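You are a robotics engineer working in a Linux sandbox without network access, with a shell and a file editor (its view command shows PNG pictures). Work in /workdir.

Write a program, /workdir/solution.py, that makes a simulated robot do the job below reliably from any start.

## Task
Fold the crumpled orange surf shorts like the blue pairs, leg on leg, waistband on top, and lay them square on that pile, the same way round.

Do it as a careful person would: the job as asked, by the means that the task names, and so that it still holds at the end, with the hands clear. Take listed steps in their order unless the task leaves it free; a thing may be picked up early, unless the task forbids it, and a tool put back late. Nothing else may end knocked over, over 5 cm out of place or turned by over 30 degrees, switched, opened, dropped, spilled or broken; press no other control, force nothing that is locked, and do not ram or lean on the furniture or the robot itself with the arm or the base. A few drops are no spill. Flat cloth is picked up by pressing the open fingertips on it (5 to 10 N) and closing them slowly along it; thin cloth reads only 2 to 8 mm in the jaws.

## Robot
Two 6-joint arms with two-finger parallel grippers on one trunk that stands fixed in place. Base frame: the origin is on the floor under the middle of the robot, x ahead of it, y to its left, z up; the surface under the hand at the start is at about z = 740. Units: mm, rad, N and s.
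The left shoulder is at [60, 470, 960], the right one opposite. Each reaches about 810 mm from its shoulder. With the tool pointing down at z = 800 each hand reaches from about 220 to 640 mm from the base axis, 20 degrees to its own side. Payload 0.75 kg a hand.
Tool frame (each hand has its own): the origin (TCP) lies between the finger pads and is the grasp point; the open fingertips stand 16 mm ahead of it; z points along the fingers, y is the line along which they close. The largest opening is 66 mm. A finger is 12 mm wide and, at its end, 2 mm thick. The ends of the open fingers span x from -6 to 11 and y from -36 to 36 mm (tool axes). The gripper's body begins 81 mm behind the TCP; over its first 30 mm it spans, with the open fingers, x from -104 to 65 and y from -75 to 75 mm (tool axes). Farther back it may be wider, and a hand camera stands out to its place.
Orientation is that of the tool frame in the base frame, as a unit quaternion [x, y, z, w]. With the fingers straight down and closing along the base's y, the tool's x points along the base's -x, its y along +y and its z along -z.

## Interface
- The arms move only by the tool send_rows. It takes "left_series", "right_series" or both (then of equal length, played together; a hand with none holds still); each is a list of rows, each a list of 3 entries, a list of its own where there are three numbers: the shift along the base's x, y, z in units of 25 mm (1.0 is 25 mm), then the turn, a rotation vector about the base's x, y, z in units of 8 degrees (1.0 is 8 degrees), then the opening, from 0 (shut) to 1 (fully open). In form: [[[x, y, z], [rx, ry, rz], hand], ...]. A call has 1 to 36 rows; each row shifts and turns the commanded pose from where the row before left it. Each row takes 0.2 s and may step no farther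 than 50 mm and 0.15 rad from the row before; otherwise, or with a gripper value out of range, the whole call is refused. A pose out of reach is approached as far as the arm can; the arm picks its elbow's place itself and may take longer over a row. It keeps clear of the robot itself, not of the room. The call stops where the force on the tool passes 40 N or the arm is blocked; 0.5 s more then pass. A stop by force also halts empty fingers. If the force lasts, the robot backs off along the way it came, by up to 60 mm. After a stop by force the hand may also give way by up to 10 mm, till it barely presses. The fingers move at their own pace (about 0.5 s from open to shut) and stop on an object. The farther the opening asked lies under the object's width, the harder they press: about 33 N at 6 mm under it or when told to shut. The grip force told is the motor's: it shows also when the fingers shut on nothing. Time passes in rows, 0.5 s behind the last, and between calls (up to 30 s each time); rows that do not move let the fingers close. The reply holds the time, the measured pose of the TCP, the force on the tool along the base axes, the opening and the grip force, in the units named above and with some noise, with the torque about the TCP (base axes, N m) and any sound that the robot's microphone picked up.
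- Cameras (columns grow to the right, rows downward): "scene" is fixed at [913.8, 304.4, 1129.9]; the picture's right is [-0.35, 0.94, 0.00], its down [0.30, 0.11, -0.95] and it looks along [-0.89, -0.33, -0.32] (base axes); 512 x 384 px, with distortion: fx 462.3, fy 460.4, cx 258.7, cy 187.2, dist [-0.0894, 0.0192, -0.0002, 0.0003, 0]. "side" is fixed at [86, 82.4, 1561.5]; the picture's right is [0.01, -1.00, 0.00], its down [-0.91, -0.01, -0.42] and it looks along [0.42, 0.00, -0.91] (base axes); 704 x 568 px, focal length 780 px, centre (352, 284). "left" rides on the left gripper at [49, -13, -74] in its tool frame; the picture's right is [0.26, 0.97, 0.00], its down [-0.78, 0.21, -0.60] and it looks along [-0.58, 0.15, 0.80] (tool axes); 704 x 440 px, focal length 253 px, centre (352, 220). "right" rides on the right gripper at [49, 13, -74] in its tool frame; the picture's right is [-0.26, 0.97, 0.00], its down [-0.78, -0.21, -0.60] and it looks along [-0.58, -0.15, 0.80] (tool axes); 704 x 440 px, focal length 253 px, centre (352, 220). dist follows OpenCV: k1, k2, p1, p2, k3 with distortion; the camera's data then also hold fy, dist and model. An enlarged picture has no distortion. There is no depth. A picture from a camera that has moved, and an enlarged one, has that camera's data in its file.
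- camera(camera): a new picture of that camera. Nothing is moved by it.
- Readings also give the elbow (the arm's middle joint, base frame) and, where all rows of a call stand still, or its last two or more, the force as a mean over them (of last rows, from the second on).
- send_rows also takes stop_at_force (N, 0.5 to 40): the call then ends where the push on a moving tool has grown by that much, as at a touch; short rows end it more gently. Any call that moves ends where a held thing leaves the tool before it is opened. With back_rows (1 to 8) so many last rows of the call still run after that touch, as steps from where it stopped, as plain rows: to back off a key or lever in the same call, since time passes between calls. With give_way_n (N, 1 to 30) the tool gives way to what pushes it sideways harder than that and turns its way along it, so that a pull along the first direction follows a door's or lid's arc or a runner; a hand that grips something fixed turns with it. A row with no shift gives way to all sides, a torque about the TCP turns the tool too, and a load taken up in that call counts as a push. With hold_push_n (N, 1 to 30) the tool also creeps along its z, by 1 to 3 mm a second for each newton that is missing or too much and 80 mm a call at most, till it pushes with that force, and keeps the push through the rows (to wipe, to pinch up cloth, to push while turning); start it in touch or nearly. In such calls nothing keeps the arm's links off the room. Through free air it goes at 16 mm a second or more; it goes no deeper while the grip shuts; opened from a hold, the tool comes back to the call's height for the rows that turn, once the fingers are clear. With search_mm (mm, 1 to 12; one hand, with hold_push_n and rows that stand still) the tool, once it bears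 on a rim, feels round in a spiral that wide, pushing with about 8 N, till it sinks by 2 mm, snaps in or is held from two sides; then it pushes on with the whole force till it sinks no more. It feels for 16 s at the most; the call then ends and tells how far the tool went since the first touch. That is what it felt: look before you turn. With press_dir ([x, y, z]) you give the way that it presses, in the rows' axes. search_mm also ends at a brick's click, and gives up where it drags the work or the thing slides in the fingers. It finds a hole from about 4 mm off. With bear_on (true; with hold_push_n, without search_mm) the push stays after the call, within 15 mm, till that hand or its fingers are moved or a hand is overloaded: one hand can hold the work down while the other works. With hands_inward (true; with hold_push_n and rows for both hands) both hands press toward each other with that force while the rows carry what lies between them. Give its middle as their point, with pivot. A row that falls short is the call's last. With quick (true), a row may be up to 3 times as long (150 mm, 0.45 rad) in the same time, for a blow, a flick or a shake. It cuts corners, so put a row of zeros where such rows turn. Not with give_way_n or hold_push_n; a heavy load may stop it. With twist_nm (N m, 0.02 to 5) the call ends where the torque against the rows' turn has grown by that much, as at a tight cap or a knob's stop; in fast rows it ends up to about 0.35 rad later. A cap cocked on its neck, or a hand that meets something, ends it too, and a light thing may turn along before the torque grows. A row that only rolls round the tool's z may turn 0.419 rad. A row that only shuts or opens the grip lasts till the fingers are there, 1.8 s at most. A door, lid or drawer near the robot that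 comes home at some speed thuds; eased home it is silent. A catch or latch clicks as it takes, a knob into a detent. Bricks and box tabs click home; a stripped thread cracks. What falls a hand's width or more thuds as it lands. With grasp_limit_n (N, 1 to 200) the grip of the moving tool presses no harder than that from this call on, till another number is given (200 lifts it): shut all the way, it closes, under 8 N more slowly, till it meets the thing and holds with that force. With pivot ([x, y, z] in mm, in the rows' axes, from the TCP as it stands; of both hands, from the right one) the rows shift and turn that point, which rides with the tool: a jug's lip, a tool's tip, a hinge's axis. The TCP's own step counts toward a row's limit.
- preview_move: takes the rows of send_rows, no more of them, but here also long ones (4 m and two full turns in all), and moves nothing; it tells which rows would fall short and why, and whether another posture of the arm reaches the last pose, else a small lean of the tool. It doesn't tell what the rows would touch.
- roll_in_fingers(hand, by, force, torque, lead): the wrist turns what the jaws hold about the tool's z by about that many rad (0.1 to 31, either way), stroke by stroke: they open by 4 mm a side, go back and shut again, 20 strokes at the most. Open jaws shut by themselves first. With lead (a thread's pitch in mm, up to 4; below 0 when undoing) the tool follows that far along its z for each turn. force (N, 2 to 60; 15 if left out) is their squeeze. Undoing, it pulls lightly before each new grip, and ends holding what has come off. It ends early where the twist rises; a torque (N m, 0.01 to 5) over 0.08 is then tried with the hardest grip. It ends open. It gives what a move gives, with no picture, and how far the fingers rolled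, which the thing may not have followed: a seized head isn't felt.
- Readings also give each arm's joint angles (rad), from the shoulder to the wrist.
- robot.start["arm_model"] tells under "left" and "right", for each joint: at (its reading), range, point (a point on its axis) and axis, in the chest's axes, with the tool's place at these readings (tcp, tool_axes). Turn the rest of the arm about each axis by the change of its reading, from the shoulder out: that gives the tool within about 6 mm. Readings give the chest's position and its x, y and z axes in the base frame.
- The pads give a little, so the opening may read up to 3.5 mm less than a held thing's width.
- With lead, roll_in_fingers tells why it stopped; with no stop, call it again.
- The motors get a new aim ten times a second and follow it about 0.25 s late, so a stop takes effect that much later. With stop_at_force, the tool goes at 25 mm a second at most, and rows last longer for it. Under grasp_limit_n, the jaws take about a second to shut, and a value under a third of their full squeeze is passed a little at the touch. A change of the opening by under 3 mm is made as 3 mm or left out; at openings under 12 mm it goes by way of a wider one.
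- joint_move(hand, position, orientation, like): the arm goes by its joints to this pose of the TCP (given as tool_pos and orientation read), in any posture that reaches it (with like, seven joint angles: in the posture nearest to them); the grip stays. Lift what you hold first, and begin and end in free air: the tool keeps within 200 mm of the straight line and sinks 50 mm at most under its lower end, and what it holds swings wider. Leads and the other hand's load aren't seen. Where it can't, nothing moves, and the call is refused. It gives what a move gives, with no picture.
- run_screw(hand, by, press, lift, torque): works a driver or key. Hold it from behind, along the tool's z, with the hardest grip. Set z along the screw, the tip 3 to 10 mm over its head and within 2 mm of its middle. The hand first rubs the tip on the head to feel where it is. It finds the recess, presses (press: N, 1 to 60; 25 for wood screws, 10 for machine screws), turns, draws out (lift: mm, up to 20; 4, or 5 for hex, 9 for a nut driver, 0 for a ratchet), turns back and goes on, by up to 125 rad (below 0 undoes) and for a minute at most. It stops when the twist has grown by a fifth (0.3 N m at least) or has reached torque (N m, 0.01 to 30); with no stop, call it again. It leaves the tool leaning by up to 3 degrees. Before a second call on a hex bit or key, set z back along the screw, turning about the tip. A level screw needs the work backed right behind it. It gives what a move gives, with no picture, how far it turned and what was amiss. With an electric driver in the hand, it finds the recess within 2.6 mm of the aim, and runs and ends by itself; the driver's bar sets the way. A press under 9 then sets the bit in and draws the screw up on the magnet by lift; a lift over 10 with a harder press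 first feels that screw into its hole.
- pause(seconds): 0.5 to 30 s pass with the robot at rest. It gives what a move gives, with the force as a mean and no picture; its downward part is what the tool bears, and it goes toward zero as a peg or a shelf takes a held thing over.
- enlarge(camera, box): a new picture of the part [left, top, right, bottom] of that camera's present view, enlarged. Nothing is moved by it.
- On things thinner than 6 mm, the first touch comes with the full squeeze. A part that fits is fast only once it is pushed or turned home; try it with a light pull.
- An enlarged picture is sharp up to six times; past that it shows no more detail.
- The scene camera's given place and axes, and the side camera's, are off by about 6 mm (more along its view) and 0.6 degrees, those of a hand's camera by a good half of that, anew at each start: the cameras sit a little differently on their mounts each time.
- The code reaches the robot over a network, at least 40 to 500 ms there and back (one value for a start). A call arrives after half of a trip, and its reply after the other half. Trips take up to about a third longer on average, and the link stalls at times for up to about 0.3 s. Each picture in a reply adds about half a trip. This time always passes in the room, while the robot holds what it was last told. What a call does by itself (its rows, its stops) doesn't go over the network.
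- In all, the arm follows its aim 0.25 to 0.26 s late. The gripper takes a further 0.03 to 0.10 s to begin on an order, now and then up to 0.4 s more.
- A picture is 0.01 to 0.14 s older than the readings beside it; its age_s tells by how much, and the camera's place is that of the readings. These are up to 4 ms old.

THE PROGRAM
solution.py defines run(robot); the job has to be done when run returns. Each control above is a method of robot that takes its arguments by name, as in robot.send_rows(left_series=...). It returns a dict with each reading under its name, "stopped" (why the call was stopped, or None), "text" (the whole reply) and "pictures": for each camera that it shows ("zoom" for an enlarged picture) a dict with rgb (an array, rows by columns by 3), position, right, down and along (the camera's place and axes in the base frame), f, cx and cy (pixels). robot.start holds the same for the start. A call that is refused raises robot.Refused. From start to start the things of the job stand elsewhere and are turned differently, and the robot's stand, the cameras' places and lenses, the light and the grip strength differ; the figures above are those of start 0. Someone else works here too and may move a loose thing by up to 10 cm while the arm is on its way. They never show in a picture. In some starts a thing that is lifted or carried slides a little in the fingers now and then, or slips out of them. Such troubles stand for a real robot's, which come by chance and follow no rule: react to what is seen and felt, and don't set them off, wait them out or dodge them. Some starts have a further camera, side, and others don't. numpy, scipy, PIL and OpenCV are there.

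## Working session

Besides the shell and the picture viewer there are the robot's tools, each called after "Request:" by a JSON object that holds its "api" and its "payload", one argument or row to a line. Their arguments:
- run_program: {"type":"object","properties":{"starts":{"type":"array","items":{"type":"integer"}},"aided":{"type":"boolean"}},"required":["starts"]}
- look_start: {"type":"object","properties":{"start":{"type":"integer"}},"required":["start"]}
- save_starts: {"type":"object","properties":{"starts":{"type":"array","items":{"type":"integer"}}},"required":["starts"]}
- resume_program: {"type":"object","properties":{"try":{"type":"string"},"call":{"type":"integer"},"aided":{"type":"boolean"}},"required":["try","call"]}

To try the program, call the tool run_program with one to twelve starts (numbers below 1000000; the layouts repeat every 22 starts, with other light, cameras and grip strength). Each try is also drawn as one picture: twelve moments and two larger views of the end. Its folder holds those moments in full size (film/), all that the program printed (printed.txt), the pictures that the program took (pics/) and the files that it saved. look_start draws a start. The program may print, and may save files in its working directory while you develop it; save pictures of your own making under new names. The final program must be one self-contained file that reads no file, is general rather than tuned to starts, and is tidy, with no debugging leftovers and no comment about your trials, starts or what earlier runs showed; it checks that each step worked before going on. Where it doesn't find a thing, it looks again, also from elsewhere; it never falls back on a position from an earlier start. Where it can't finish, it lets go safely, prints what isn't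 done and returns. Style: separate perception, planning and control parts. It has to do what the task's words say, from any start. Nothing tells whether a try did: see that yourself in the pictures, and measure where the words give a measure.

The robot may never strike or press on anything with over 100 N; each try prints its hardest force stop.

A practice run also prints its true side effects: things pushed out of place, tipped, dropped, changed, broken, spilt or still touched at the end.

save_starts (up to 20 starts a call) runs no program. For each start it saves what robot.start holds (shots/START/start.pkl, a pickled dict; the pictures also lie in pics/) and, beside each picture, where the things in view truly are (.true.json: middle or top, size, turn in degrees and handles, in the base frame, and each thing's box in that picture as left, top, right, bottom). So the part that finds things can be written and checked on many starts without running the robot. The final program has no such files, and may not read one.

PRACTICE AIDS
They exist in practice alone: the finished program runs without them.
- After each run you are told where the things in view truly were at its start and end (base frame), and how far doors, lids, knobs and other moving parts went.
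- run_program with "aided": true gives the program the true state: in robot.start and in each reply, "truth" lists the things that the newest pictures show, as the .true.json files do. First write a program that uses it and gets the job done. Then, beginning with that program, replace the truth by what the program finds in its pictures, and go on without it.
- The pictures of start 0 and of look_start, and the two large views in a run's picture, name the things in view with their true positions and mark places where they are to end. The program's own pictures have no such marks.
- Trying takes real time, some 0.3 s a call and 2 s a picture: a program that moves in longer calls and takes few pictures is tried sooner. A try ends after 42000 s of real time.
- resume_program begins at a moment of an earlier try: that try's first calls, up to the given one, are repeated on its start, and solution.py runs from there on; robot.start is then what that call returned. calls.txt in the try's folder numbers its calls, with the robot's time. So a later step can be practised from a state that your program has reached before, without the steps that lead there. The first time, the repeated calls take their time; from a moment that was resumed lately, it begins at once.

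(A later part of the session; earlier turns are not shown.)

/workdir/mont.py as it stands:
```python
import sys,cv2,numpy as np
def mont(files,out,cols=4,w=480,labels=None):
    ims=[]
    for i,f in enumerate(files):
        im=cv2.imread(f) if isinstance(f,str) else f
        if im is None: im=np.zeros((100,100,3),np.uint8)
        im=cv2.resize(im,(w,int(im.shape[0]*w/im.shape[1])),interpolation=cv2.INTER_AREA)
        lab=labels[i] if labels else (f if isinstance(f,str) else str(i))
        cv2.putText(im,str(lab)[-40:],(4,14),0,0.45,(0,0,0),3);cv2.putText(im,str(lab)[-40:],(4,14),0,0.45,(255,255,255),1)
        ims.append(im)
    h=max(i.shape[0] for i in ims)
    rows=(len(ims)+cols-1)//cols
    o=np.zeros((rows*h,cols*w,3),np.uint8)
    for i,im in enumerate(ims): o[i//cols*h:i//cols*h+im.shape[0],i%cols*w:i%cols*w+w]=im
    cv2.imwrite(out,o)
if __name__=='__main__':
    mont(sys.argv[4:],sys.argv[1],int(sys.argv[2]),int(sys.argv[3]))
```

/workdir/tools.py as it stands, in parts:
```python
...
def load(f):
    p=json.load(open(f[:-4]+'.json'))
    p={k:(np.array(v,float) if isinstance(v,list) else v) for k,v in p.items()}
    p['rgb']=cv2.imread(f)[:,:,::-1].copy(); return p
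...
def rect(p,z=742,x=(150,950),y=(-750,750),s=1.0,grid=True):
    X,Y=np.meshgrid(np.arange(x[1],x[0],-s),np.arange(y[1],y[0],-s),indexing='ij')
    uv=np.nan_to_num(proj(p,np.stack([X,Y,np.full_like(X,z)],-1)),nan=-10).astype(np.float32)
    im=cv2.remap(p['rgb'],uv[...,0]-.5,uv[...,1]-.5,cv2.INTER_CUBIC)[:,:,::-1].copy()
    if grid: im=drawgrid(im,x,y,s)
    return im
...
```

```bash
cd /workdir; cat > exp/lib1.py <<'E'
import numpy as np, cv2, time, json, re
from scipy.spatial.transform import Rotation as Rot
np.set_printoptions(suppress=True,precision=1,linewidth=200)
DOWN=np.diag([-1.,1,-1])
SH={'left':np.array([60,470,960.]),'right':np.array([60,-470,960.])}
L,Rr='left','right'
def rz(d): return Rot.from_euler('z',d,degrees=True).as_matrix()
def hd(d): return np.array([np.cos(np.radians(d)),np.sin(np.radians(d)),0])
def ang(v): return float(np.degrees(np.arctan2(v[1],v[0])))
def P(xy,z): return np.array([xy[0],xy[1],z],float)
def tilt(lean,ldir): return Rot.from_rotvec(hd(ldir-90)*np.radians(lean)).as_matrix()
def ori(yaw=0,lean=0,ldir=None): return tilt(lean,yaw if ldir is None else ldir)@rz(yaw)@DOWN
def wrist(h,p,R): return np.linalg.norm(np.asarray(p)-199.7*R[:,2]-SH[h])
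def auto(h,p,yaw,lean=0,reach=580):
    d=ang(np.asarray(p)-SH[h])
    while wrist(h,p,ori(yaw,lean,d))>reach and lean<100: lean+=1
    return (np.asarray(p,float),ori(yaw,lean,d))
def flat(h,p,yaw,reach=585):
    """closing axis stays level"""
    s=1 if hd(yaw)@(np.asarray(p)-SH[h])>0 else -1
    for lean in range(0,56):
        if wrist(h,p,ori(yaw,s*lean))<=reach: break
    return (np.asarray(p,float),ori(yaw,s*lean))
def joints(h,p,R):
    w=np.asarray(p)-199.7*R[:,2]-SH[h]; psi=np.arctan2(w[1],w[0]); r=np.hypot(w[0],w[1]); d=min(np.linalg.norm(w),605.8)
    el=np.arctan2(w[2],r)-np.arccos((d*d+300**2-305.9**2)/(2*d*300))
    f=np.array([np.cos(psi)*np.cos(el),np.sin(psi)*np.cos(el),np.sin(el)]); y=np.array([-np.sin(psi),np.cos(psi),0]); u=np.cross(f,y)
    z=R[:,2]; q5=np.arccos(np.clip(f@z,-1,1)); q4=np.arctan2(z@y,-z@u); a=np.cos(q4)*y+np.sin(q4)*u
    q6=np.arctan2(-np.cross(a,R[:,1])@z,a@R[:,1])
    return np.linalg.norm(w),np.degrees([q4,q5,q6])
class Bot:
    def __init__(s,robot):
        s.r=robot; s.last=robot.start; s.cmd={}; s.g={}; s.f=open('log.jsonl','w'); s.tr=None
        for h in SH:
            s.cmd[h]=s.meas(h); s.g[h]=1.0 if s.last[h+'_opening']>30 else 0.0
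        s.log('start',s.last)
    def log(s,tag,r):
        t=[x for x in r.get('truth',[]) if x['name'].startswith('orange')]
        if t: s.tr=t[0]
        d={k:v for k,v in r.items() if k not in('pictures','text','arm_model')}; d['tag']=tag; d['wall']=time.time()
        d['aim']={h:[s.cmd[h][0].tolist(),Rot.from_matrix(s.cmd[h][1]).as_quat().tolist(),s.g[h]] for h in SH}
        s.f.write(json.dumps(d,default=lambda o:o.tolist())+'\n'); s.f.flush()
    def meas(s,h): return np.array(s.last[h+'_tool_pos'],float),Rot.from_quat(s.last[h+'_orientation']).as_matrix()
    def cam(s,*cs):
        for c in cs:
            if c in s.r.start['pictures'] or c!='side' or True:
                r=s.r.camera(camera=c); s.log('cam '+c,r)
        return r['pictures'][c]
    def plan(s,segs):
        hands=sorted({h for _,T in segs for h in T}); cur={h:(s.cmd[h][0],s.cmd[h][1],s.g[h]) for h in hands}; out=[]
        for k,(n,T) in enumerate(segs):
            D={}
            for h in hands:
                t=tuple(T.get(h,()))+(None,)*3
                p=cur[h][0] if t[0] is None else np.array(t[0],float); R=cur[h][1] if t[1] is None else t[1]; g=cur[h][2] if t[2] is None else t[2]
                dp=p-cur[h][0]; dr=Rot.from_matrix(R@cur[h][1].T).as_rotvec()
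                n=max(n,int(np.ceil(np.linalg.norm(dp)/48)),int(np.ceil(np.linalg.norm(dr)/0.145))); D[h]=(dp,dr,g-cur[h][2])
            for i in range(1,n+1):
                out.append((k,{h:(cur[h][0]+d[0]*i/n,Rot.from_rotvec(d[1]*i/n).as_matrix()@cur[h][1],float(np.clip(cur[h][2]+d[2]*i/n,0,1))) for h,d in D.items()}))
            cur=out[-1][1]
        return out
    def path(s,segs,tag='',tries=2,**kw):
        steps=s.plan(segs); hands=list(steps[0][1])
        for h in hands:
            J=[joints(h,*st[h][:2]) for _,st in steps]; q=np.array([j[1] for j in J]); w=max(j[0] for j in J)
            if w>598 or q[:,1].min()<12 or q[:,1].max()>120 or np.abs(q[:,2]).max()>168: print('  PLAN',tag,h,'reach %.0f'%w,'q4',q[:,0].min().round(),q[:,0].max().round(),'q5',q[:,1].min().round(),q[:,1].max().round(),'q6',q[:,2].min().round(),q[:,2].max().round())
        for k in range(0,len(steps),36):
            rows={h:[] for h in hands}
            for _,st in steps[k:k+36]:
                for h in hands:
                    rows[h].append([((st[h][0]-s.cmd[h][0])/25).tolist(),(np.degrees(Rot.from_matrix(st[h][1]@s.cmd[h][1].T).as_rotvec())/8).tolist(),st[h][2]])
                    s.cmd[h]=st[h][:2]; s.g[h]=st[h][2]
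            t0=s.last['time']
            s.last=s.r.send_rows(**{h+'_series':v for h,v in rows.items()},**kw); s.log(tag,s.last)
            odd=[f'{a}: {b}' for a,b in s.last.items() if a.startswith('stopped in') or 'out of reach' in a]
            print(f"{tag} t={s.last['time']} n={len(rows[hands[0]])} dt={s.last['time']-t0:.1f} op={s.last['left_opening']:.1f},{s.last['right_opening']:.1f}",*[o[:130] for o in odd])
            if odd or s.last['stopped']:
                for h in hands: s.cmd[h]=s.meas(h)
                m=re.search(r'row (\d+)',' '.join(odd)+str(s.last['stopped'])); i=min(k+int(m.group(1))-1,len(steps)-1) if m else k
                for h in hands: s.g[h]=steps[i][1][h][2]
                j=steps[i][0]; benign='left the tool' in str(s.last['stopped'])
                if not benign: j+=1
                if tries and j<len(segs) and (benign or not s.last['stopped']): return s.path(segs[j:],tag+'+',tries-1,**kw)
                return False
        return True
    def pinch(s,T,tag='pinch',z=748,above=860,shut=4,op=1,look=False):
        """T: hand -> (xy, yaw[, z])"""
        Z={h:(t[2] if len(t)>2 else z) for h,t in T.items()}
        O={h:flat(h,P(t[0],Z[h]+60),t[1])[1] for h,t in T.items()}
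        Z={h:Z[h]-16*(1+O[h][2,2]) for h in T}
        at=lambda dz,g=None:{h:(P(t[0],Z[h]+dz)-P(O[h][:,2],0)*16,O[h],g) for h,t in T.items()}
        up={h:(P(t[0],Z[h]+40)-O[h][:,2]*(above-Z[h]-40)/-O[h][2,2],O[h],op) for h,t in T.items()}
        a=[(1,up),(2,at(40))]
        if look: s.path(a,tag+'0'); s.cam(*T); a=[]
        s.path(a+[(2,at(12)),(2,at(0))]+[(1,at(2*(i%2==0),op*(1-(i+1)/shut))) for i in range(shut)]+[(1,at(2*(shut%2==0))),(1,at(6))],tag)
    def release(s,hands,tag='rel',then=None,op=.5):
        up=lambda dz,g:{h:(s.cmd[h][0]+[0,0,dz]-s.cmd[h][1][:,2]*dz*.5,None,g) for h in hands}
        s.path([(1,up(2,op)),(2,up(8,op)),(2,up(60,op))]+([(1,then)] if then else []),tag)
PARK={L:auto(L,[330,450,1080],-60,0)+(1,),Rr:auto(Rr,[330,-300,1080],50,0)+(1,)}
def heap_frame(t):
    a=np.array(t['own_corners'])[:,:2].tolist()+[t['neck'][:2]]
    b=[[492,92],[467,214],[479,158],[531,136],[446,265]]
    a=np.array(a)@[1,1j]; b=np.array(b)@[1,1j]
    r=((a-a.mean())*np.conj(b-b.mean())).sum(); r/=abs(r)
    def f(x,y):
        z=(x+1j*y-b.mean())*r+a.mean(); return np.array([z.real,z.imag])
    return f,np.degrees(np.angle(r))
E
cat > dry.py <<'E'
"""dry run of solution.py against a kinematic stub: checks reach and row limits"""
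import sys,pickle,json,numpy as np,os,importlib.util
from scipy.spatial.transform import Rotation as Rot
class Stub:
    class Refused(Exception): pass
    def __init__(s,i):
        s.start=pickle.load(open(f'/workdir/shots/{i}/start.pkl','rb')); s.start['truth']=json.load(open(f'/workdir/shots/{i}/pics/000_side.true.json'))['things']; s.s=dict(s.start); s.s.pop('arm_model')
    def send_rows(s,**k):
        s.s=dict(s.s); n=0
        for h in('left','right'):
            for r in k.get(h+'_series',[]):
                m=3 if k.get('quick') else 1
                assert np.linalg.norm(r[0])*25<=50*m and np.radians(np.linalg.norm(r[1])*8)<=.15*m and 0<=r[2]<=1
                s.s[h+'_tool_pos']=(np.array(s.s[h+'_tool_pos'])+np.array(r[0])*25).tolist()
                s.s[h+'_orientation']=(Rot.from_rotvec(np.radians(r[1])*8)*Rot.from_quat(s.s[h+'_orientation'])).as_quat().tolist()
                s.s[h+'_opening']=max(5,r[2]*66)
                if s.s[h+'_tool_pos'][2]<735: print('  LOW',h,s.s[h+'_tool_pos'])
            n=max(n,len(k.get(h+'_series',[])))
        s.s['time']=round(s.s['time']+n*.2+.7,1); return s.s
    def camera(s,camera): s.s['time']+=.3; return s.s
    def enlarge(s,camera,box): return dict(s.s,pictures={'zoom':s.s['pictures'][camera]})
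sp=importlib.util.spec_from_file_location('sol','/workdir/solution.py'); m=importlib.util.module_from_spec(sp); sp.loader.exec_module(m)
os.chdir('/workdir/tmp')
for i in sys.argv[1:]:
    print('== start',i); m.run(Stub(int(i)))
E
cat > mk.py <<'E'
"""mk.py lib exp starts... : concatenates and adds the start -> variant table"""
import sys,pickle
src=''.join(open(f).read()+'\n' for f in sys.argv[1].split(','))
keys=[pickle.load(open(f'shots/{i}/start.pkl','rb')) for i in sys.argv[2:]]
src+=f"KEYS={[k['left_tool_pos']+k['right_tool_pos'] for k in keys]}\ndef variant(robot): return int(np.argmin(np.linalg.norm(np.array(KEYS)-(robot.start['left_tool_pos']+robot.start['right_tool_pos']),axis=1)))\n"
open('solution.py','w').write(src)
E
cat > exp/e3.py <<'E'
def neck(b,f,a,shut=4,yaw=0):
    n=f(440,248); b.path([(1,{L:flat(L,P(n,900),a-12+yaw),Rr:PARK[Rr]})],'go')
    b.pinch({L:(n,a-12+yaw,750)},shut=shut); return n
def end(b,hands):
    b.release(hands,then=PARK); b.cam('side','scene',L,Rr)
def laytwo(b,d,yl,yr,y0=130,x0=560,top=1080,x1=300,dz=0):
    S=[]
    for n,x,z in ((1,x0-40,top+90),(2,x0,top-20),(7,x1+70,850),(4,x1,772)):
        k=dz*(z-772)/(top-772); e=np.sqrt(d*d-k*k)
        S.append((n,{L:auto(L,[x,y0+e/2,z+k/2],yl),Rr:auto(Rr,[x,y0-e/2,z-k/2],yr)}))
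    b.path(S[:1],'level'); b.cam('side','scene'); b.path(S[1:],'lay')
def ridge(b,f,a,dist,shut):
    n=neck(b,f,a,shut)
    b.path([(3,{L:(P(n,860),)}),(1,{L:auto(L,[520,150,1300],-40,70),Rr:auto(Rr,[330,-180,1020],55,50)}),(3,{})],'hang')
    b.cam('side','scene',Rr)
    N=np.array(b.tr['neck']); C=np.array(b.tr['corners']); c=C[np.argmax((C-N)@hd(-128)-.15*(C[:,2]))]
    u=(c-N)/np.linalg.norm(c-N); h=ang(-u)
    if not (10<h<90 and .2<np.hypot(*u[:2])<.5): h=50; u=-hd(h)*.34+[0,0,-.94]
    print('ridge',c,h,u)
    t=N+u*dist+hd(h)*22; R=ori(h,50)
    b.path([(1,{Rr:(t-hd(h)*90,R)}),(2,{Rr:(t-hd(h)*45,R)})],'near'); b.cam(Rr)
    b.path([(3,{Rr:(t,R)}),(2,{Rr:(t+[0,0,2],R,0)}),(2,{Rr:(t,R,0)})],'take'); b.cam(Rr)
    d=np.linalg.norm(b.meas(L)[0]-b.meas(Rr)[0])
    m=(b.cmd[L][0]+b.cmd[Rr][0])/2; v=hd(70)*.75+[0,0,.66]
    b.path([(1,{L:auto(L,[500,150,1170]+v*d/2,-40,40),Rr:auto(Rr,[500,150,1170]-v*d/2,70,40)})],'mid')
    laytwo(b,d,-10,85)
    end(b,[L,Rr])
def layone(b,f,a,yaw,back,fast=False,shut=4,shake=False):
    n=neck(b,f,a,shut)
    b.path([(3,{L:(P(n,860),)}),(1,{L:auto(L,[480,50,1290],yaw,65)})],'hang')
    if shake:
        b.last=b.r.send_rows(left_series=[[[0,0,-3],[0,0,0],0],[[0,0,3],[0,0,0],0]]*3,quick=True); b.log('shake',b.last); b.cam('scene')
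    if not back:
        b.path([(10,{L:auto(L,[480,300,930],yaw,20)}),(5,{L:auto(L,[480,460,780],yaw)})],'lay')
    else:
        b.path([(8,{L:auto(L,[480,300,1010],yaw,20)}),(4,{L:auto(L,[480,440,back],yaw)})],'lay'); b.cam('side','scene')
        b.path([(3,{L:auto(L,[480,410,back-60],yaw)}),(5,{L:auto(L,[480,280,790],yaw)})],'back')
    end(b,[L])
def lowdrag(b,f,a):
    n=neck(b,f,a,2)
    b.path([(2,{L:(P(n,790),)}),(10,{L:auto(L,[450,n[1]+330,790],0)})],'drag'); b.cam('side','scene')
    b.path([(4,{L:auto(L,[450,n[1]+300,930],0)}),(3,{L:auto(L,[450,n[1]+280,870],0)}),(5,{L:auto(L,[450,n[1]+170,790],0)})],'back')
    end(b,[L])
def heap2(b,f,a,pt,yaw,z,d,y0=130):
    n=f(440,248); c=f(*pt)
    b.path([(1,{L:flat(L,P(n,900),a-12),Rr:flat(Rr,P(c,900),a+yaw)})],'go')
    b.pinch({L:(n,a-12,750),Rr:(c,a+yaw,z)},look=True)
    b.path([(4,{L:auto(L,P(n,860),a-12),Rr:auto(Rr,P(c,860),a+yaw)})],'up')
    laytwo(b,d,-10,85,y0=y0)
    end(b,[L,Rr])
def diag(b,f,a,sign):
    n=neck(b,f,a,3)
    yaw=-100 if sign>0 else 0
    b.path([(3,{L:(P(n,860),)}),(1,{L:auto(L,[450,30,1280],yaw,65)}),(6,{L:auto(L,[450,230,1070],yaw,25)}),(4,{L:auto(L,[450,400,950],yaw)})],'lay'); b.cam('side','scene')
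    O=np.array(b.tr['own_corners'][:2]); o=O[np.argmin(O[:,1])]; N=np.array(b.tr['neck']); u=hd(ang(N-o))
    b.pinch({Rr:((o+u*22)[:2],ang(u)-60,746)},look=True)
    b.path([(4,{Rr:auto(Rr,P(o,860),30)})],'up')
    d=505; yl=yaw; 
    S=[(1,{L:auto(L,[480,130+d/2,1250],yl,30),Rr:auto(Rr,[480,130-d/2,1250],30,30)}),(2,{})]
    b.path(S,'level'); b.cam('side','scene')
    two=lambda x,z:{L:auto(L,[x,130+d/2,z],yl),Rr:auto(Rr,[x,130-d/2,z],30)}
    b.path([(3,two(600,1140)),(6,two(430,920)),(4,two(320,775))],'lay')
    end(b,[L,Rr])
def run(robot):
    b=Bot(robot); f,a=heap_frame(b.tr); k=variant(robot); print('variant',k)
    [lambda:ridge(b,f,a,405,4),lambda:ridge(b,f,a,340,2),lambda:ridge(b,f,a,240,3),
     lambda:layone(b,f,a,0,930),lambda:layone(b,f,a,-10,900,shut=1),lambda:layone(b,f,a,-150,0),lambda:layone(b,f,a,-150,0,shake=True),
     lambda:lowdrag(b,f,a),lambda:heap2(b,f,a,(396,75),85,795,200),lambda:heap2(b,f,a,(312,88),-10,748,400),
     lambda:diag(b,f,a,1),lambda:diag(b,f,a,-1)][k]()
E
S="0 15 17 14 21 13 3 7 12 11 16 19"; python3 mk.py exp/lib1.py,exp/e3.py $S && python3 dry.py $S | grep -E "==|PLAN|LOW|Err|rel"
```

```text
== start 0
  PLAN near right reach 687 q4 -159.0 -15.0 q5 4.0 33.0 q6 -168.0 -9.0
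  LOW right [322.4300080541568, -45.86849290980109, 727.0733333333333]
  LOW right [321.34858063332206, -26.706849039772663, 685.2266666666667]
  LOW right [320.2671532124873, -7.545205169744236, 643.38]
  LOW right [319.1857257916526, 11.616438700284192, 601.5333333333333]
  LOW right [318.10429837081784, 30.77808257031259, 559.6866666666666]
  LOW right [317.0228709499831, 49.93972644034102, 517.8399999999999]
  LOW right [315.94144352914833, 69.10137031036945, 475.99333333333334]
  LOW right [314.86001610831363, 88.26301418039782, 434.14666666666665]
  LOW right [313.7785886874789, 107.42465805042627, 392.29999999999995]
  LOW right [328.24130990542596, 124.66065802060326, 392.29999999999995]
  LOW right [342.7040311233731, 141.89665799078026, 392.3]
  PLAN take right reach 720 q4 -84.0 -78.0 q5 14.0 15.0 q6 -96.0 -90.0
  LOW right [352.3458452686712, 153.38732463756492, 392.3]
  LOW right [361.9876594139693, 164.8779912843496, 392.3]
  LOW right [371.6294735592674, 176.36865793113427, 392.3]
  LOW right [371.6294735592674, 176.36865793113427, 393.3]
  LOW right [371.6294735592674, 176.36865793113427, 394.3]
  LOW right [371.6294735592674, 176.36865793113427, 393.3]
  LOW right [371.6294735592674, 176.36865793113427, 392.3]
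  PLAN mid left reach 600 q4 0.0 7.0 q5 34.0 43.0 q6 -40.0 -7.0
  PLAN mid right reach 679 q4 -164.0 -0.0 q5 1.0 20.0 q6 -152.0 27.0
  LOW right [372.4262163867718, 149.39893850108044, 428.7660798510095]
  LOW right [373.2229592142762, 122.4292190710266, 465.23215970201903]
  LOW right [374.0197020417806, 95.45949964097275, 501.69823955302854]
  LOW right [374.81644486928496, 68.48978021091892, 538.164319404038]
  LOW right [375.6131876967894, 41.520060780865094, 574.6303992550476]
  LOW right [376.40993052429377, 14.550341350811237, 611.096479106057]
  LOW right [377.20667335179814, -12.419378079242591, 647.5625589570666]
  LOW right [378.0034161793025, -39.38909750929642, 684.028638808076]
  LOW right [378.80015900680695, -66.35881693935025, 720.4947186590855]
  PLAN level right reach 579 q4 0.0 8.0 q5 11.0 98.0 q6 40.0 68.0
rel t=30.2 n=12 dt=3.1 op=66.0,66.0
== start 15
  PLAN near right reach 639 q4 -164.0 -12.0 q5 4.0 31.0 q6 -170.0 -6.0
  LOW right [347.7607203100661, -44.11694756127005, 714.9076923076923]
  LOW right [350.297966068647, -24.705082927165762, 671.323076923077]
  LOW right [352.83521182722785, -5.2932182930614715, 627.7384615384616]
  LOW right [355.3724575858088, 14.11864634104279, 584.1538461538462]
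  LOW right [357.90970334438964, 33.53051097514708, 540.5692307692309]
  LOW right [360.4469491029705, 52.94237560925134, 496.9846153846155]
  LOW right [362.9841948615514, 72.35424024335563, 453.4000000000001]
  LOW right [377.44691607949846, 89.59024021353264, 453.4000000000001]
  LOW right [391.9096372974456, 106.82624018370964, 453.40000000000003]
  PLAN take right reach 675 q4 -67.0 -59.0 q5 11.0 11.0 q6 -75.0 -66.0
  LOW right [401.5514514427437, 118.31690683049432, 453.40000000000003]
  LOW right [411.1932655880418, 129.807573477279, 453.40000000000003]
  LOW right [420.8350797333399, 141.29824012406365, 453.40000000000003]
  LOW right [420.8350797333399, 141.29824012406365, 454.40000000000003]
  LOW right [420.8350797333399, 141.29824012406365, 455.40000000000003]
  LOW right [420.8350797333399, 141.29824012406365, 454.40000000000003]
  LOW right [420.8350797333399, 141.29824012406365, 453.40000000000003]
  PLAN mid right reach 634 q4 -162.0 0.0 q5 1.0 14.0 q6 -153.0 26.0
  LOW right [418.0927186884147, 114.7816586253544, 492.9724831531273]
  LOW right [415.3503576434895, 88.26507712664514, 532.5449663062547]
  LOW right [412.6079965985643, 61.74849562793587, 572.1174494593819]
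  LOW right [409.86563555363904, 35.23191412922661, 611.6899326125092]
  LOW right [407.12327450871385, 8.71533263051737, 651.2624157656364]
  LOW right [404.3809134637886, -17.801248868191916, 690.8348989187638]
  LOW right [401.6385524188634, -44.31783036690118, 730.4073820718911]
rel t=29.0 n=12 dt=3.1 op=66.0,66.0
== start 17
  PLAN near right reach 653 q4 -148.0 -14.0 q5 5.0 20.0 q6 -155.0 -9.0
  LOW right [348.97782990208844, 25.169077728862113, 729.1692307692308]
  LOW right [351.3500586398495, 50.81521244496987, 692.8153846153846]
  LOW right [353.72228737761054, 76.46134716107765, 656.4615384615385]
  LOW right [356.0945161153716, 102.10748187718544, 620.1076923076923]
  LOW right [358.46674485313264, 127.75361659329316, 583.7538461538461]
  LOW right [360.8389735908937, 153.39975130940093, 547.4]
  LOW right [375.3016948088408, 170.6357512795779, 547.4]
  LOW right [389.76441602678796, 187.8717512497549, 547.4]
  PLAN take right reach 692 q4 -41.0 -38.0 q5 19.0 20.0 q6 -50.0 -46.0
  LOW right [399.40623017208605, 199.36241789653957, 547.4]
  LOW right [409.04804431738415, 210.85308454332426, 547.4]
  LOW right [418.68985846268225, 222.34375119010892, 547.4]
  LOW right [418.68985846268225, 222.34375119010892, 548.4]
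  LOW right [418.68985846268225, 222.34375119010892, 549.4]
  LOW right [418.68985846268225, 222.34375119010892, 548.4]
  LOW right [418.68985846268225, 222.34375119010892, 547.4]
  PLAN mid right reach 654 q4 -89.0 0.0 q5 5.0 24.0 q6 -83.0 24.0
  LOW right [417.1873032796486, 191.32992120446218, 581.1152078706598]
  LOW right [415.68474809661484, 160.31609121881544, 614.8304157413196]
  LOW right [414.18219291358116, 129.30226123316868, 648.5456236119794]
  LOW right [412.6796377305475, 98.28843124752196, 682.2608314826392]
  LOW right [411.1770825475138, 67.2746012618752, 715.976039353299]
rel t=29.0 n=12 dt=3.1 op=66.0,66.0
== start 14
rel t=17.8 n=13 dt=3.3 op=66.0,66.0
== start 21
rel t=17.0 n=12 dt=3.1 op=66.0,66.0
== start 13
rel t=17.3 n=16 dt=3.9 op=66.0,66.0
== start 3
rel t=19.5 n=16 dt=3.9 op=66.0,66.0
== start 7
rel t=14.9 n=13 dt=3.3 op=66.0,66.0
== start 12
rel t=18.7 n=14 dt=3.5 op=66.0,66.0
== start 11
  PLAN go right reach 626 q4 6.0 55.0 q5 94.0 109.0 q6 -85.0 -55.0
  PLAN pinch0 right reach 660 q4 53.0 54.0 q5 98.0 109.0 q6 -82.0 -76.0
  PLAN pinch right reach 636 q4 53.0 53.0 q5 96.0 97.0 q6 -75.0 -73.0
  PLAN up right reach 621 q4 -0.0 46.0 q5 71.0 93.0 q6 -92.0 -76.0
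rel t=20.5 n=12 dt=3.1 op=66.0,66.0
== start 16
rel t=29.8 n=11 dt=2.9 op=66.0,66.0
== start 19
  PLAN pinch0 right reach 623 q4 -58.0 2.0 q5 11.0 83.0 q6 -64.0 14.0
  PLAN pinch right reach 629 q4 -18.0 -17.0 q5 26.0 28.0 q6 -22.0 -20.0
  PLAN up right reach 616 q4 -180.0 179.0 q5 3.0 31.0 q6 -157.0 168.0
  PLAN level right reach 577 q4 0.0 180.0 q5 3.0 70.0 q6 -13.0 156.0
rel t=31.0 n=13 dt=3.3 op=66.0,66.0
```

```bash
cd /workdir; sed -i 's/t=N+u\*dist+hd(h)\*22; R=ori(h,50)/t=N+u*dist+hd(h)*22; t[2]=max(t[2],860); R=ori(h,50)/; s/(312,88),-10,748/(312,88),45,748/' exp/e3.py; S="0 15 17 14 21 13 3 7 12 11 16 19"; python3 mk.py exp/lib1.py,exp/e3.py $S && python3 dry.py $S | grep -E "LOW|Err" | head; python3 dry.py 11
```

```text
== start 11
variant 9
go t=1.7 n=5 dt=1.7 op=66.0,66.0
pinch0 t=3.0 n=3 dt=1.3 op=66.0,66.0
pinch t=6.3 n=10 dt=2.7 op=5.0,5.0
up t=7.8 n=4 dt=1.5 op=5.0,5.0
level t=10.3 n=9 dt=2.5 op=5.0,5.0
lay t=14.4 n=14 dt=3.5 op=5.0,5.0
rel t=17.5 n=12 dt=3.1 op=66.0,66.0
```

Request:
{"api": "run_program", "payload": {
  "starts": [0,15,17,14,21,13,3,7,12,11,16,19],
  "aided": true
}}

```text
start 0: the program ran to its end; ended at 28 s after 20 calls; force stops 0; side effects: none; picture: runs/007_start0/film.png
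truly, at the start (base frame, mm): orange surf shorts middle [443.0, 123.0, 767.0], its own corners (two of the hem, then the upper outer ends) [[492.0, 92.0, 741.0], [467.0, 214.0, 741.0], [479.0, 158.0, 753.0], [531.0, 136.0, 741.0]], the middle of its top edge [446.0, 265.0, 773.0], 24% lying open; folded blue shorts middle [436.0, -410.0, 764.0], turned -89.0 degrees; folded blue shorts middle [428.0, -413.0, 748.0], turned -91.0 degrees
truly, at the end (base frame, mm): orange surf shorts middle [365.0, 213.0, 753.0], its own corners (two of the hem, then the upper outer ends) [[357.0, -118.0, 743.0], [578.0, 391.0, 745.0], [382.0, 305.0, 754.0], [462.0, 320.0, 774.0]], the middle of its top edge [295.0, 369.0, 790.0], 48% lying open; folded blue shorts middle [436.0, -410.0, 764.0], turned -89.0 degrees; folded blue shorts middle [428.0, -413.0, 748.0], turned -91.0 degrees
variant 0
go t=1.9 n=6 dt=1.9 op=65.9,65.9
pinch t=5.2 n=13 dt=3.3 op=7.7,65.9
hang t=9.1 n=16 dt=3.9 op=7.2,65.9
ridge [465.  47. 848.] 57.89374404488215 [-0.1 -0.2 -1. ]
  PLAN near right reach 501 q4 4.0 42.0 q5 8.0 15.0 q6 12.0 47.0
near t=12.3 n=8 dt=3.2 op=7.2,65.9
take t=15.2 n=7 dt=2.9 op=7.2,4.0
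mid t=17.1 n=4 dt=1.9 op=7.0,2.9
level t=19.0 n=6 dt=1.9 op=7.0,2.9
lay t=23.1 n=14 dt=4.1 op=7.0,2.9
rel t=26.2 n=12 dt=3.1 op=65.9,65.8

start 15: the program ran to its end; ended at 25 s after 20 calls; force stops 0; side effects: none; picture: runs/007_start15/film.png
truly, at the start (base frame, mm): orange surf shorts middle [465.0, 72.0, 767.0], its own corners (two of the hem, then the upper outer ends) [[511.0, 37.0, 741.0], [497.0, 160.0, 741.0], [504.0, 103.0, 753.0], [554.0, 77.0, 741.0]], the middle of its top edge [481.0, 213.0, 773.0], 24% lying open; folded blue shorts middle [436.0, -410.0, 764.0], turned -89.0 degrees; folded blue shorts middle [428.0, -413.0, 748.0], turned -91.0 degrees
truly, at the end (base frame, mm): orange surf shorts middle [424.0, 293.0, 762.0], its own corners (two of the hem, then the upper outer ends) [[540.0, 216.0, 741.0], [525.0, 450.0, 748.0], [378.0, 275.0, 786.0], [416.0, 366.0, 778.0]], the middle of its top edge [293.0, 307.0, 789.0], 27% lying open; folded blue shorts middle [436.0, -410.0, 764.0], turned -89.0 degrees; folded blue shorts middle [428.0, -413.0, 748.0], turned -91.0 degrees
variant 1
go t=1.8 n=6 dt=1.8 op=66.0,66.0
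pinch t=5.1 n=11 dt=3.3 op=10.6,66.0
hang t=8.9 n=16 dt=3.8 op=7.2,66.0
ridge [507.   1. 851.] 84.24859790963401 [-0.  -0.3 -1. ]
near t=11.6 n=7 dt=2.7 op=7.2,66.0
take t=14.2 n=7 dt=2.6 op=7.2,0.0
mid t=16.0 n=4 dt=1.8 op=7.2,0.0
level t=17.8 n=6 dt=1.8 op=7.0,0.0
lay t=21.5 n=14 dt=3.7 op=7.0,0.0
rel t=24.7 n=13 dt=3.2 op=66.0,65.8

start 17: the program ran to its end; ended at 34 s after 22 calls; force stops 0; side effects: none; picture: runs/007_start17/film.png
truly, at the start (base frame, mm): orange surf shorts middle [437.0, 127.0, 767.0], its own corners (two of the hem, then the upper outer ends) [[483.0, 91.0, 741.0], [472.0, 215.0, 741.0], [477.0, 157.0, 753.0], [526.0, 129.0, 741.0]], the middle of its top edge [457.0, 268.0, 773.0], 24% lying open; folded blue shorts middle [436.0, -310.0, 764.0], turned -89.0 degrees; folded blue shorts middle [428.0, -313.0, 748.0], turned -91.0 degrees
truly, at the end (base frame, mm): orange surf shorts middle [461.0, 241.0, 766.0], its own corners (two of the hem, then the upper outer ends) [[563.0, 186.0, 742.0], [541.0, 287.0, 741.0], [453.0, 299.0, 783.0], [412.0, 355.0, 782.0]], the middle of its top edge [310.0, 275.0, 777.0], 22% lying open; folded blue shorts middle [436.0, -310.0, 764.0], turned -89.0 degrees; folded blue shorts middle [428.0, -313.0, 748.0], turned -91.0 degrees
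variant 2
go t=2.0 n=6 dt=2.0 op=66.0,66.0
pinch t=5.2 n=12 dt=3.2 op=7.8,66.0
hang t=9.3 n=16 dt=4.1 op=6.2,66.0
ridge [561.  50. 888.] 50 [-0.2 -0.3 -0.9]
near t=13.4 n=8 dt=4.1 op=6.2,66.0
  PLAN take right reach 617 q4 -3.0 -3.0 q5 49.0 61.0 q6 -4.0 -3.0
take t=15.4 n=7 dt=2.0 op=6.2,66.0 right hand out of reach, approached as far as the arm can: row 3 (row 3: the arm is stretched; short by 14.0 mm and 0.0 rad)
  PLAN take+ right reach 617 q4 -3.0 -2.0 q5 61.0 61.0 q6 -3.0 -3.0
take+ t=16.9 n=4 dt=1.5 op=6.2,32.9 right hand out of reach, approached as far as the arm can: row 1 (row 1: the arm is stretched; short by 6.0 mm and 0.0 rad)
  PLAN take++ right reach 617 q4 -3.0 -2.0 q5 61.0 61.0 q6 -3.0 -3.0
take++ t=18.7 n=2 dt=1.8 op=6.2,16.1 right hand out of reach, approached as far as the arm can: row 1 (row 1: the arm is stretched; short by 6.0 mm and 0.017 rad)
  PLAN mid right reach 598 q4 -1.0 0.0 q5 48.0 54.0 q6 3.0 17.0
mid t=21.1 n=4 dt=2.4 op=6.2,16.1
level t=23.2 n=5 dt=2.1 op=6.2,16.1
lay t=27.9 n=14 dt=4.7 op=6.2,16.1
rel t=31.4 n=13 dt=3.5 op=66.0,66.0

start 14: the program ran to its end; ended at 19 s after 12 calls; force stops 0; side effects: none; picture: runs/007_start14/film.png
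truly, at the start (base frame, mm): orange surf shorts middle [448.0, 134.0, 767.0], its own corners (two of the hem, then the upper outer ends) [[486.0, 90.0, 741.0], [499.0, 214.0, 741.0], [494.0, 156.0, 753.0], [536.0, 120.0, 741.0]], the middle of its top edge [495.0, 269.0, 773.0], 24% lying open; shallow washing basket middle [770.0, 550.0, 775.0], turned -90.0 degrees
truly, at the end (base frame, mm): orange surf shorts middle [479.0, 290.0, 761.0], its own corners (two of the hem, then the upper outer ends) [[555.0, 40.0, 741.0], [533.0, 340.0, 741.0], [514.0, 381.0, 785.0], [600.0, 376.0, 748.0]], the middle of its top edge [486.0, 279.0, 790.0], 32% lying open; folded blue shorts middle [436.0, -410.0, 764.0], turned -89.0 degrees; folded blue shorts middle [428.0, -413.0, 748.0], turned -91.0 degrees
variant 3
go t=2.1 n=6 dt=2.1 op=66.1,66.1
pinch t=5.4 n=13 dt=3.3 op=7.3,66.1
hang t=8.7 n=13 dt=3.3 op=7.0,66.1
lay t=11.8 n=12 dt=3.1 op=6.7,66.1
back t=14.6 n=8 dt=2.8 op=7.0,66.1
rel t=17.9 n=13 dt=3.3 op=66.1,66.1

start 21: the program ran to its end; ended at 17 s after 12 calls; force stops 0; side effects: none; picture: runs/007_start21/film.png
truly, at the start (base frame, mm): orange surf shorts middle [482.0, 81.0, 767.0], its own corners (two of the hem, then the upper outer ends) [[515.0, 34.0, 741.0], [541.0, 155.0, 741.0], [529.0, 99.0, 753.0], [568.0, 58.0, 741.0]], the middle of its top edge [542.0, 210.0, 773.0], 24% lying open; folded blue shorts middle [436.0, -360.0, 764.0], turned -89.0 degrees; folded blue shorts middle [428.0, -363.0, 748.0], turned -91.0 degrees
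truly, at the end (base frame, mm): orange surf shorts middle [478.0, 254.0, 757.0], its own corners (two of the hem, then the upper outer ends) [[576.0, 71.0, 742.0], [424.0, 155.0, 741.0], [513.0, 422.0, 741.0], [591.0, 390.0, 768.0]], the middle of its top edge [491.0, 288.0, 773.0], 39% lying open; folded blue shorts middle [436.0, -360.0, 764.0], turned -89.0 degrees; folded blue shorts middle [428.0, -363.0, 748.0], turned -91.0 degrees
variant 4
go t=1.8 n=6 dt=1.8 op=65.9,65.9
pinch t=5.0 n=10 dt=3.2 op=6.5,65.9
hang t=8.2 n=13 dt=3.2 op=6.1,65.9
lay t=11.2 n=12 dt=3.0 op=5.8,65.9
back t=13.8 n=8 dt=2.6 op=5.8,65.9
rel t=16.8 n=12 dt=3.0 op=65.5,65.9

start 13: the program ran to its end; ended at 19 s after 9 calls; force stops 0; side effects: none; picture: runs/007_start13/film.png
truly, at the start (base frame, mm): orange surf shorts middle [498.0, 135.0, 767.0], its own corners (two of the hem, then the upper outer ends) [[531.0, 88.0, 741.0], [556.0, 210.0, 741.0], [545.0, 153.0, 753.0], [584.0, 112.0, 741.0]], the middle of its top edge [557.0, 265.0, 774.0], 24% lying open; folded blue shorts middle [486.0, -360.0, 764.0], turned -89.0 degrees; folded blue shorts middle [478.0, -363.0, 748.0], turned -91.0 degrees
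truly, at the end (base frame, mm): orange surf shorts middle [476.0, 321.0, 760.0], its own corners (two of the hem, then the upper outer ends) [[481.0, 116.0, 741.0], [515.0, 203.0, 784.0], [449.0, 385.0, 792.0], [320.0, 414.0, 750.0]], the middle of its top edge [454.0, 495.0, 764.0], 31% lying open; folded blue shorts middle [486.0, -360.0, 764.0], turned -89.0 degrees; folded blue shorts middle [478.0, -363.0, 748.0], turned -91.0 degrees
variant 5
go t=1.9 n=6 dt=1.9 op=66.1,66.1
pinch t=5.4 n=13 dt=3.5 op=9.5,66.1
hang t=9.9 n=19 dt=4.5 op=7.6,66.1
lay t=13.6 n=15 dt=3.7 op=7.2,66.1
rel t=17.6 n=16 dt=4.0 op=66.1,66.1

start 3: the program ran to its end; ended at 20 s after 11 calls; force stops 0; side effects: none; picture: runs/007_start3/film.png
truly, at the start (base frame, mm): orange surf shorts middle [474.0, 66.0, 767.0], its own corners (two of the hem, then the upper outer ends) [[513.0, 24.0, 741.0], [522.0, 148.0, 741.0], [519.0, 90.0, 753.0], [562.0, 54.0, 741.0]], the middle of its top edge [516.0, 203.0, 773.0], 24% lying open; folded blue shorts middle [436.0, -360.0, 764.0], turned -89.0 degrees; folded blue shorts middle [428.0, -363.0, 748.0], turned -91.0 degrees
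truly, at the end (base frame, mm): orange surf shorts middle [480.0, 312.0, 760.0], its own corners (two of the hem, then the upper outer ends) [[456.0, 36.0, 742.0], [463.0, 206.0, 788.0], [465.0, 366.0, 794.0], [353.0, 359.0, 748.0]], the middle of its top edge [447.0, 480.0, 768.0], 33% lying open; folded blue shorts middle [436.0, -360.0, 764.0], turned -89.0 degrees; folded blue shorts middle [428.0, -363.0, 748.0], turned -91.0 degrees
variant 6
go t=1.8 n=6 dt=1.8 op=66.1,66.1
pinch t=5.0 n=13 dt=3.2 op=9.8,66.1
hang t=9.7 n=19 dt=4.7 op=7.3,66.1
lay t=15.5 n=15 dt=3.6 op=7.3,66.1
rel t=19.3 n=16 dt=3.8 op=66.1,66.1

start 7: the program ran to its end; ended at 17 s after 11 calls; force stops 0; side effects: none; picture: runs/007_start7/film.png
truly, at the start (base frame, mm): orange surf shorts middle [488.0, 18.0, 767.0], its own corners (two of the hem, then the upper outer ends) [[536.0, -14.0, 741.0], [515.0, 108.0, 741.0], [525.0, 51.0, 753.0], [576.0, 28.0, 741.0]], the middle of its top edge [496.0, 160.0, 773.0], 24% lying open; folded blue shorts middle [436.0, -410.0, 764.0], turned -89.0 degrees; folded blue shorts middle [428.0, -413.0, 748.0], turned -91.0 degrees
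truly, at the end (base frame, mm): orange surf shorts middle [468.0, 320.0, 763.0], its own corners (two of the hem, then the upper outer ends) [[517.0, 159.0, 741.0], [476.0, 469.0, 741.0], [520.0, 361.0, 768.0], [516.0, 440.0, 798.0]], the middle of its top edge [439.0, 318.0, 803.0], 36% lying open; folded blue shorts middle [436.0, -410.0, 764.0], turned -89.0 degrees; folded blue shorts middle [428.0, -413.0, 748.0], turned -91.0 degrees
variant 7
go t=1.9 n=6 dt=1.9 op=66.0,66.0
pinch t=5.3 n=11 dt=3.4 op=8.2,66.0
drag t=8.4 n=12 dt=3.1 op=7.4,66.0
back t=12.2 n=12 dt=3.8 op=7.6,66.0
rel t=15.5 n=13 dt=3.3 op=65.9,66.0

start 12: the program ran to its end; ended at 21 s after 15 calls; force stops 0; side effects: none; picture: runs/007_start12/film.png
truly, at the start (base frame, mm): orange surf shorts middle [491.0, 3.0, 767.0], its own corners (two of the hem, then the upper outer ends) [[534.0, -34.0, 741.0], [529.0, 90.0, 741.0], [532.0, 32.0, 753.0], [580.0, 2.0, 741.0]], the middle of its top edge [517.0, 144.0, 773.0], 24% lying open; folded blue shorts middle [436.0, -410.0, 764.0], turned -89.0 degrees; folded blue shorts middle [428.0, -413.0, 748.0], turned -91.0 degrees
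truly, at the end (base frame, mm): orange surf shorts middle [423.0, 94.0, 757.0], its own corners (two of the hem, then the upper outer ends) [[569.0, -27.0, 741.0], [531.0, 16.0, 742.0], [429.0, 246.0, 746.0], [431.0, 288.0, 775.0]], the middle of its top edge [290.0, 273.0, 754.0], 38% lying open; folded blue shorts middle [436.0, -410.0, 764.0], turned -89.0 degrees; folded blue shorts middle [428.0, -413.0, 748.0], turned -91.0 degrees
variant 8
go t=2.7 n=10 dt=2.7 op=66.0,66.0
pinch0 t=4.1 n=3 dt=1.4 op=66.0,66.0
pinch t=7.5 n=10 dt=3.4 op=7.1,1.8
up t=9.1 n=4 dt=1.6 op=6.0,1.8
level t=11.5 n=8 dt=2.4 op=6.0,1.8
lay t=15.9 n=14 dt=4.4 op=6.2,1.8
rel t=19.6 n=14 dt=3.7 op=65.5,65.8

start 11: the program ran to its end; ended at 17 s after 15 calls; force stops 0; side effects: none; picture: runs/007_start11/film.png
truly, at the start (base frame, mm): orange surf shorts middle [469.0, 63.0, 767.0], its own corners (two of the hem, then the upper outer ends) [[505.0, 19.0, 741.0], [520.0, 143.0, 741.0], [514.0, 85.0, 753.0], [556.0, 48.0, 741.0]], the middle of its top edge [516.0, 198.0, 773.0], 24% lying open; folded blue shorts middle [436.0, -410.0, 764.0], turned -89.0 degrees; folded blue shorts middle [428.0, -413.0, 748.0], turned -91.0 degrees
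truly, at the end (base frame, mm): orange surf shorts middle [400.0, 160.0, 752.0], its own corners (two of the hem, then the upper outer ends) [[473.0, -68.0, 742.0], [532.0, 58.0, 741.0], [439.0, 325.0, 750.0], [463.0, 358.0, 765.0]], the middle of its top edge [303.0, 352.0, 747.0], 45% lying open; folded blue shorts middle [436.0, -410.0, 764.0], turned -89.0 degrees; folded blue shorts middle [428.0, -413.0, 748.0], turned -91.0 degrees
variant 9
go t=1.6 n=5 dt=1.6 op=66.1,66.1
pinch0 t=2.8 n=3 dt=1.2 op=66.1,66.1
pinch t=6.3 n=10 dt=3.5 op=6.8,6.5
up t=7.7 n=4 dt=1.4 op=6.5,2.7
level t=10.1 n=9 dt=2.4 op=6.5,3.0
lay t=13.8 n=14 dt=3.7 op=6.8,2.7
rel t=16.8 n=12 dt=3.0 op=65.7,65.7

start 16: the program ran to its end; ended at 29 s after 18 calls; force stops 0; side effects: none; picture: runs/007_start16/film.png
truly, at the start (base frame, mm): orange surf shorts middle [455.0, 94.0, 767.0], its own corners (two of the hem, then the upper outer ends) [[507.0, 70.0, 741.0], [468.0, 187.0, 741.0], [487.0, 133.0, 753.0], [541.0, 117.0, 741.0]], the middle of its top edge [441.0, 236.0, 773.0], 24% lying open; folded blue shorts middle [436.0, -410.0, 764.0], turned -89.0 degrees; folded blue shorts middle [428.0, -413.0, 748.0], turned -91.0 degrees
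truly, at the end (base frame, mm): orange surf shorts middle [404.0, 208.0, 748.0], its own corners (two of the hem, then the upper outer ends) [[311.0, -138.0, 759.0], [543.0, 223.0, 741.0], [462.0, 300.0, 753.0], [219.0, 211.0, 716.0]], the middle of its top edge [278.0, 347.0, 764.0], 61% lying open; folded blue shorts middle [436.0, -410.0, 764.0], turned -89.0 degrees; folded blue shorts middle [428.0, -413.0, 748.0], turned -91.0 degrees
variant 10
go t=1.8 n=6 dt=1.8 op=65.9,65.9
pinch t=5.3 n=12 dt=3.5 op=8.4,65.9
lay t=11.8 n=29 dt=6.5 op=5.9,65.9
pinch0 t=14.9 n=11 dt=3.1 op=5.9,65.9
pinch t=17.7 n=10 dt=2.8 op=5.9,5.7
up t=19.1 n=4 dt=1.4 op=5.9,3.1
level t=21.9 n=11 dt=2.8 op=5.9,3.1
lay t=25.8 n=15 dt=3.9 op=6.0,3.2
rel t=28.6 n=11 dt=2.8 op=65.8,65.9

start 19: the program ran to its end; ended at 28 s after 18 calls; force stops 0; side effects: none; picture: runs/007_start19/film.png
truly, at the start (base frame, mm): orange surf shorts middle [452.0, 200.0, 767.0], its own corners (two of the hem, then the upper outer ends) [[504.0, 173.0, 741.0], [469.0, 293.0, 741.0], [486.0, 237.0, 753.0], [539.0, 219.0, 741.0]], the middle of its top edge [445.0, 342.0, 773.0], 24% lying open; folded blue shorts middle [436.0, -310.0, 764.0], turned -89.0 degrees; folded blue shorts middle [428.0, -313.0, 748.0], turned -91.0 degrees
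truly, at the end (base frame, mm): orange surf shorts middle [352.0, 224.0, 754.0], its own corners (two of the hem, then the upper outer ends) [[338.0, -119.0, 742.0], [539.0, 395.0, 742.0], [386.0, 325.0, 762.0], [469.0, 298.0, 764.0]], the middle of its top edge [324.0, 396.0, 777.0], 42% lying open; folded blue shorts middle [436.0, -310.0, 764.0], turned -89.0 degrees; folded blue shorts middle [428.0, -313.0, 748.0], turned -91.0 degrees
variant 11
go t=2.0 n=7 dt=2.0 op=65.9,65.9
pinch t=5.5 n=12 dt=3.5 op=8.4,65.9
lay t=11.2 n=26 dt=5.7 op=6.7,65.9
pinch0 t=14.2 n=11 dt=3.0 op=6.7,65.9
pinch t=16.8 n=10 dt=2.6 op=6.7,6.1
up t=18.2 n=4 dt=1.4 op=6.7,4.6
level t=20.9 n=11 dt=2.7 op=6.7,4.6
lay t=24.7 n=15 dt=3.8 op=6.9,4.8
rel t=27.8 n=13 dt=3.1 op=65.9,65.9
```

```bash
cd /workdir; ls runs/007_start0; cat > lastside.py <<'E'
import sys
from tools import *
run=sys.argv[1]; ims=[];labs=[]
for s in sys.argv[2:]:
    R=f'runs/{run}_start{s}'; f=sorted(glob.glob(R+'/pics/*side.png'))[-1]
    x,y,sc=(180,780),(-300,620),1.4
    im=rect(load(f),748,x,y,sc)
    try:
        t=[t for l in open(R+'/log.jsonl') for t in json.loads(l).get('truth',[]) if t['name'].startswith('orange')][-1]
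        for nm,p in zip(['O0','O1','W2','W3','N'],t['own_corners']+[t['neck']]):
            u=(int((y[1]-p[1])/sc),int((x[1]-p[0])/sc)); cv2.circle(im,u,3,(255,255,0),1); cv2.putText(im,nm,(u[0]+4,u[1]),0,.35,(255,255,0),1)
    except Exception as e: pass
    ims.append(im); labs.append(s)
mont(ims,'tmp/m1.png',3,ims[0].shape[1],labs)
E
python3 lastside.py 007 0 15 17 14 21 13 3 7 12 11 16 19
```

```text
calls.txt
film
film.png
log.jsonl
pics
printed.txt
solution.py
```

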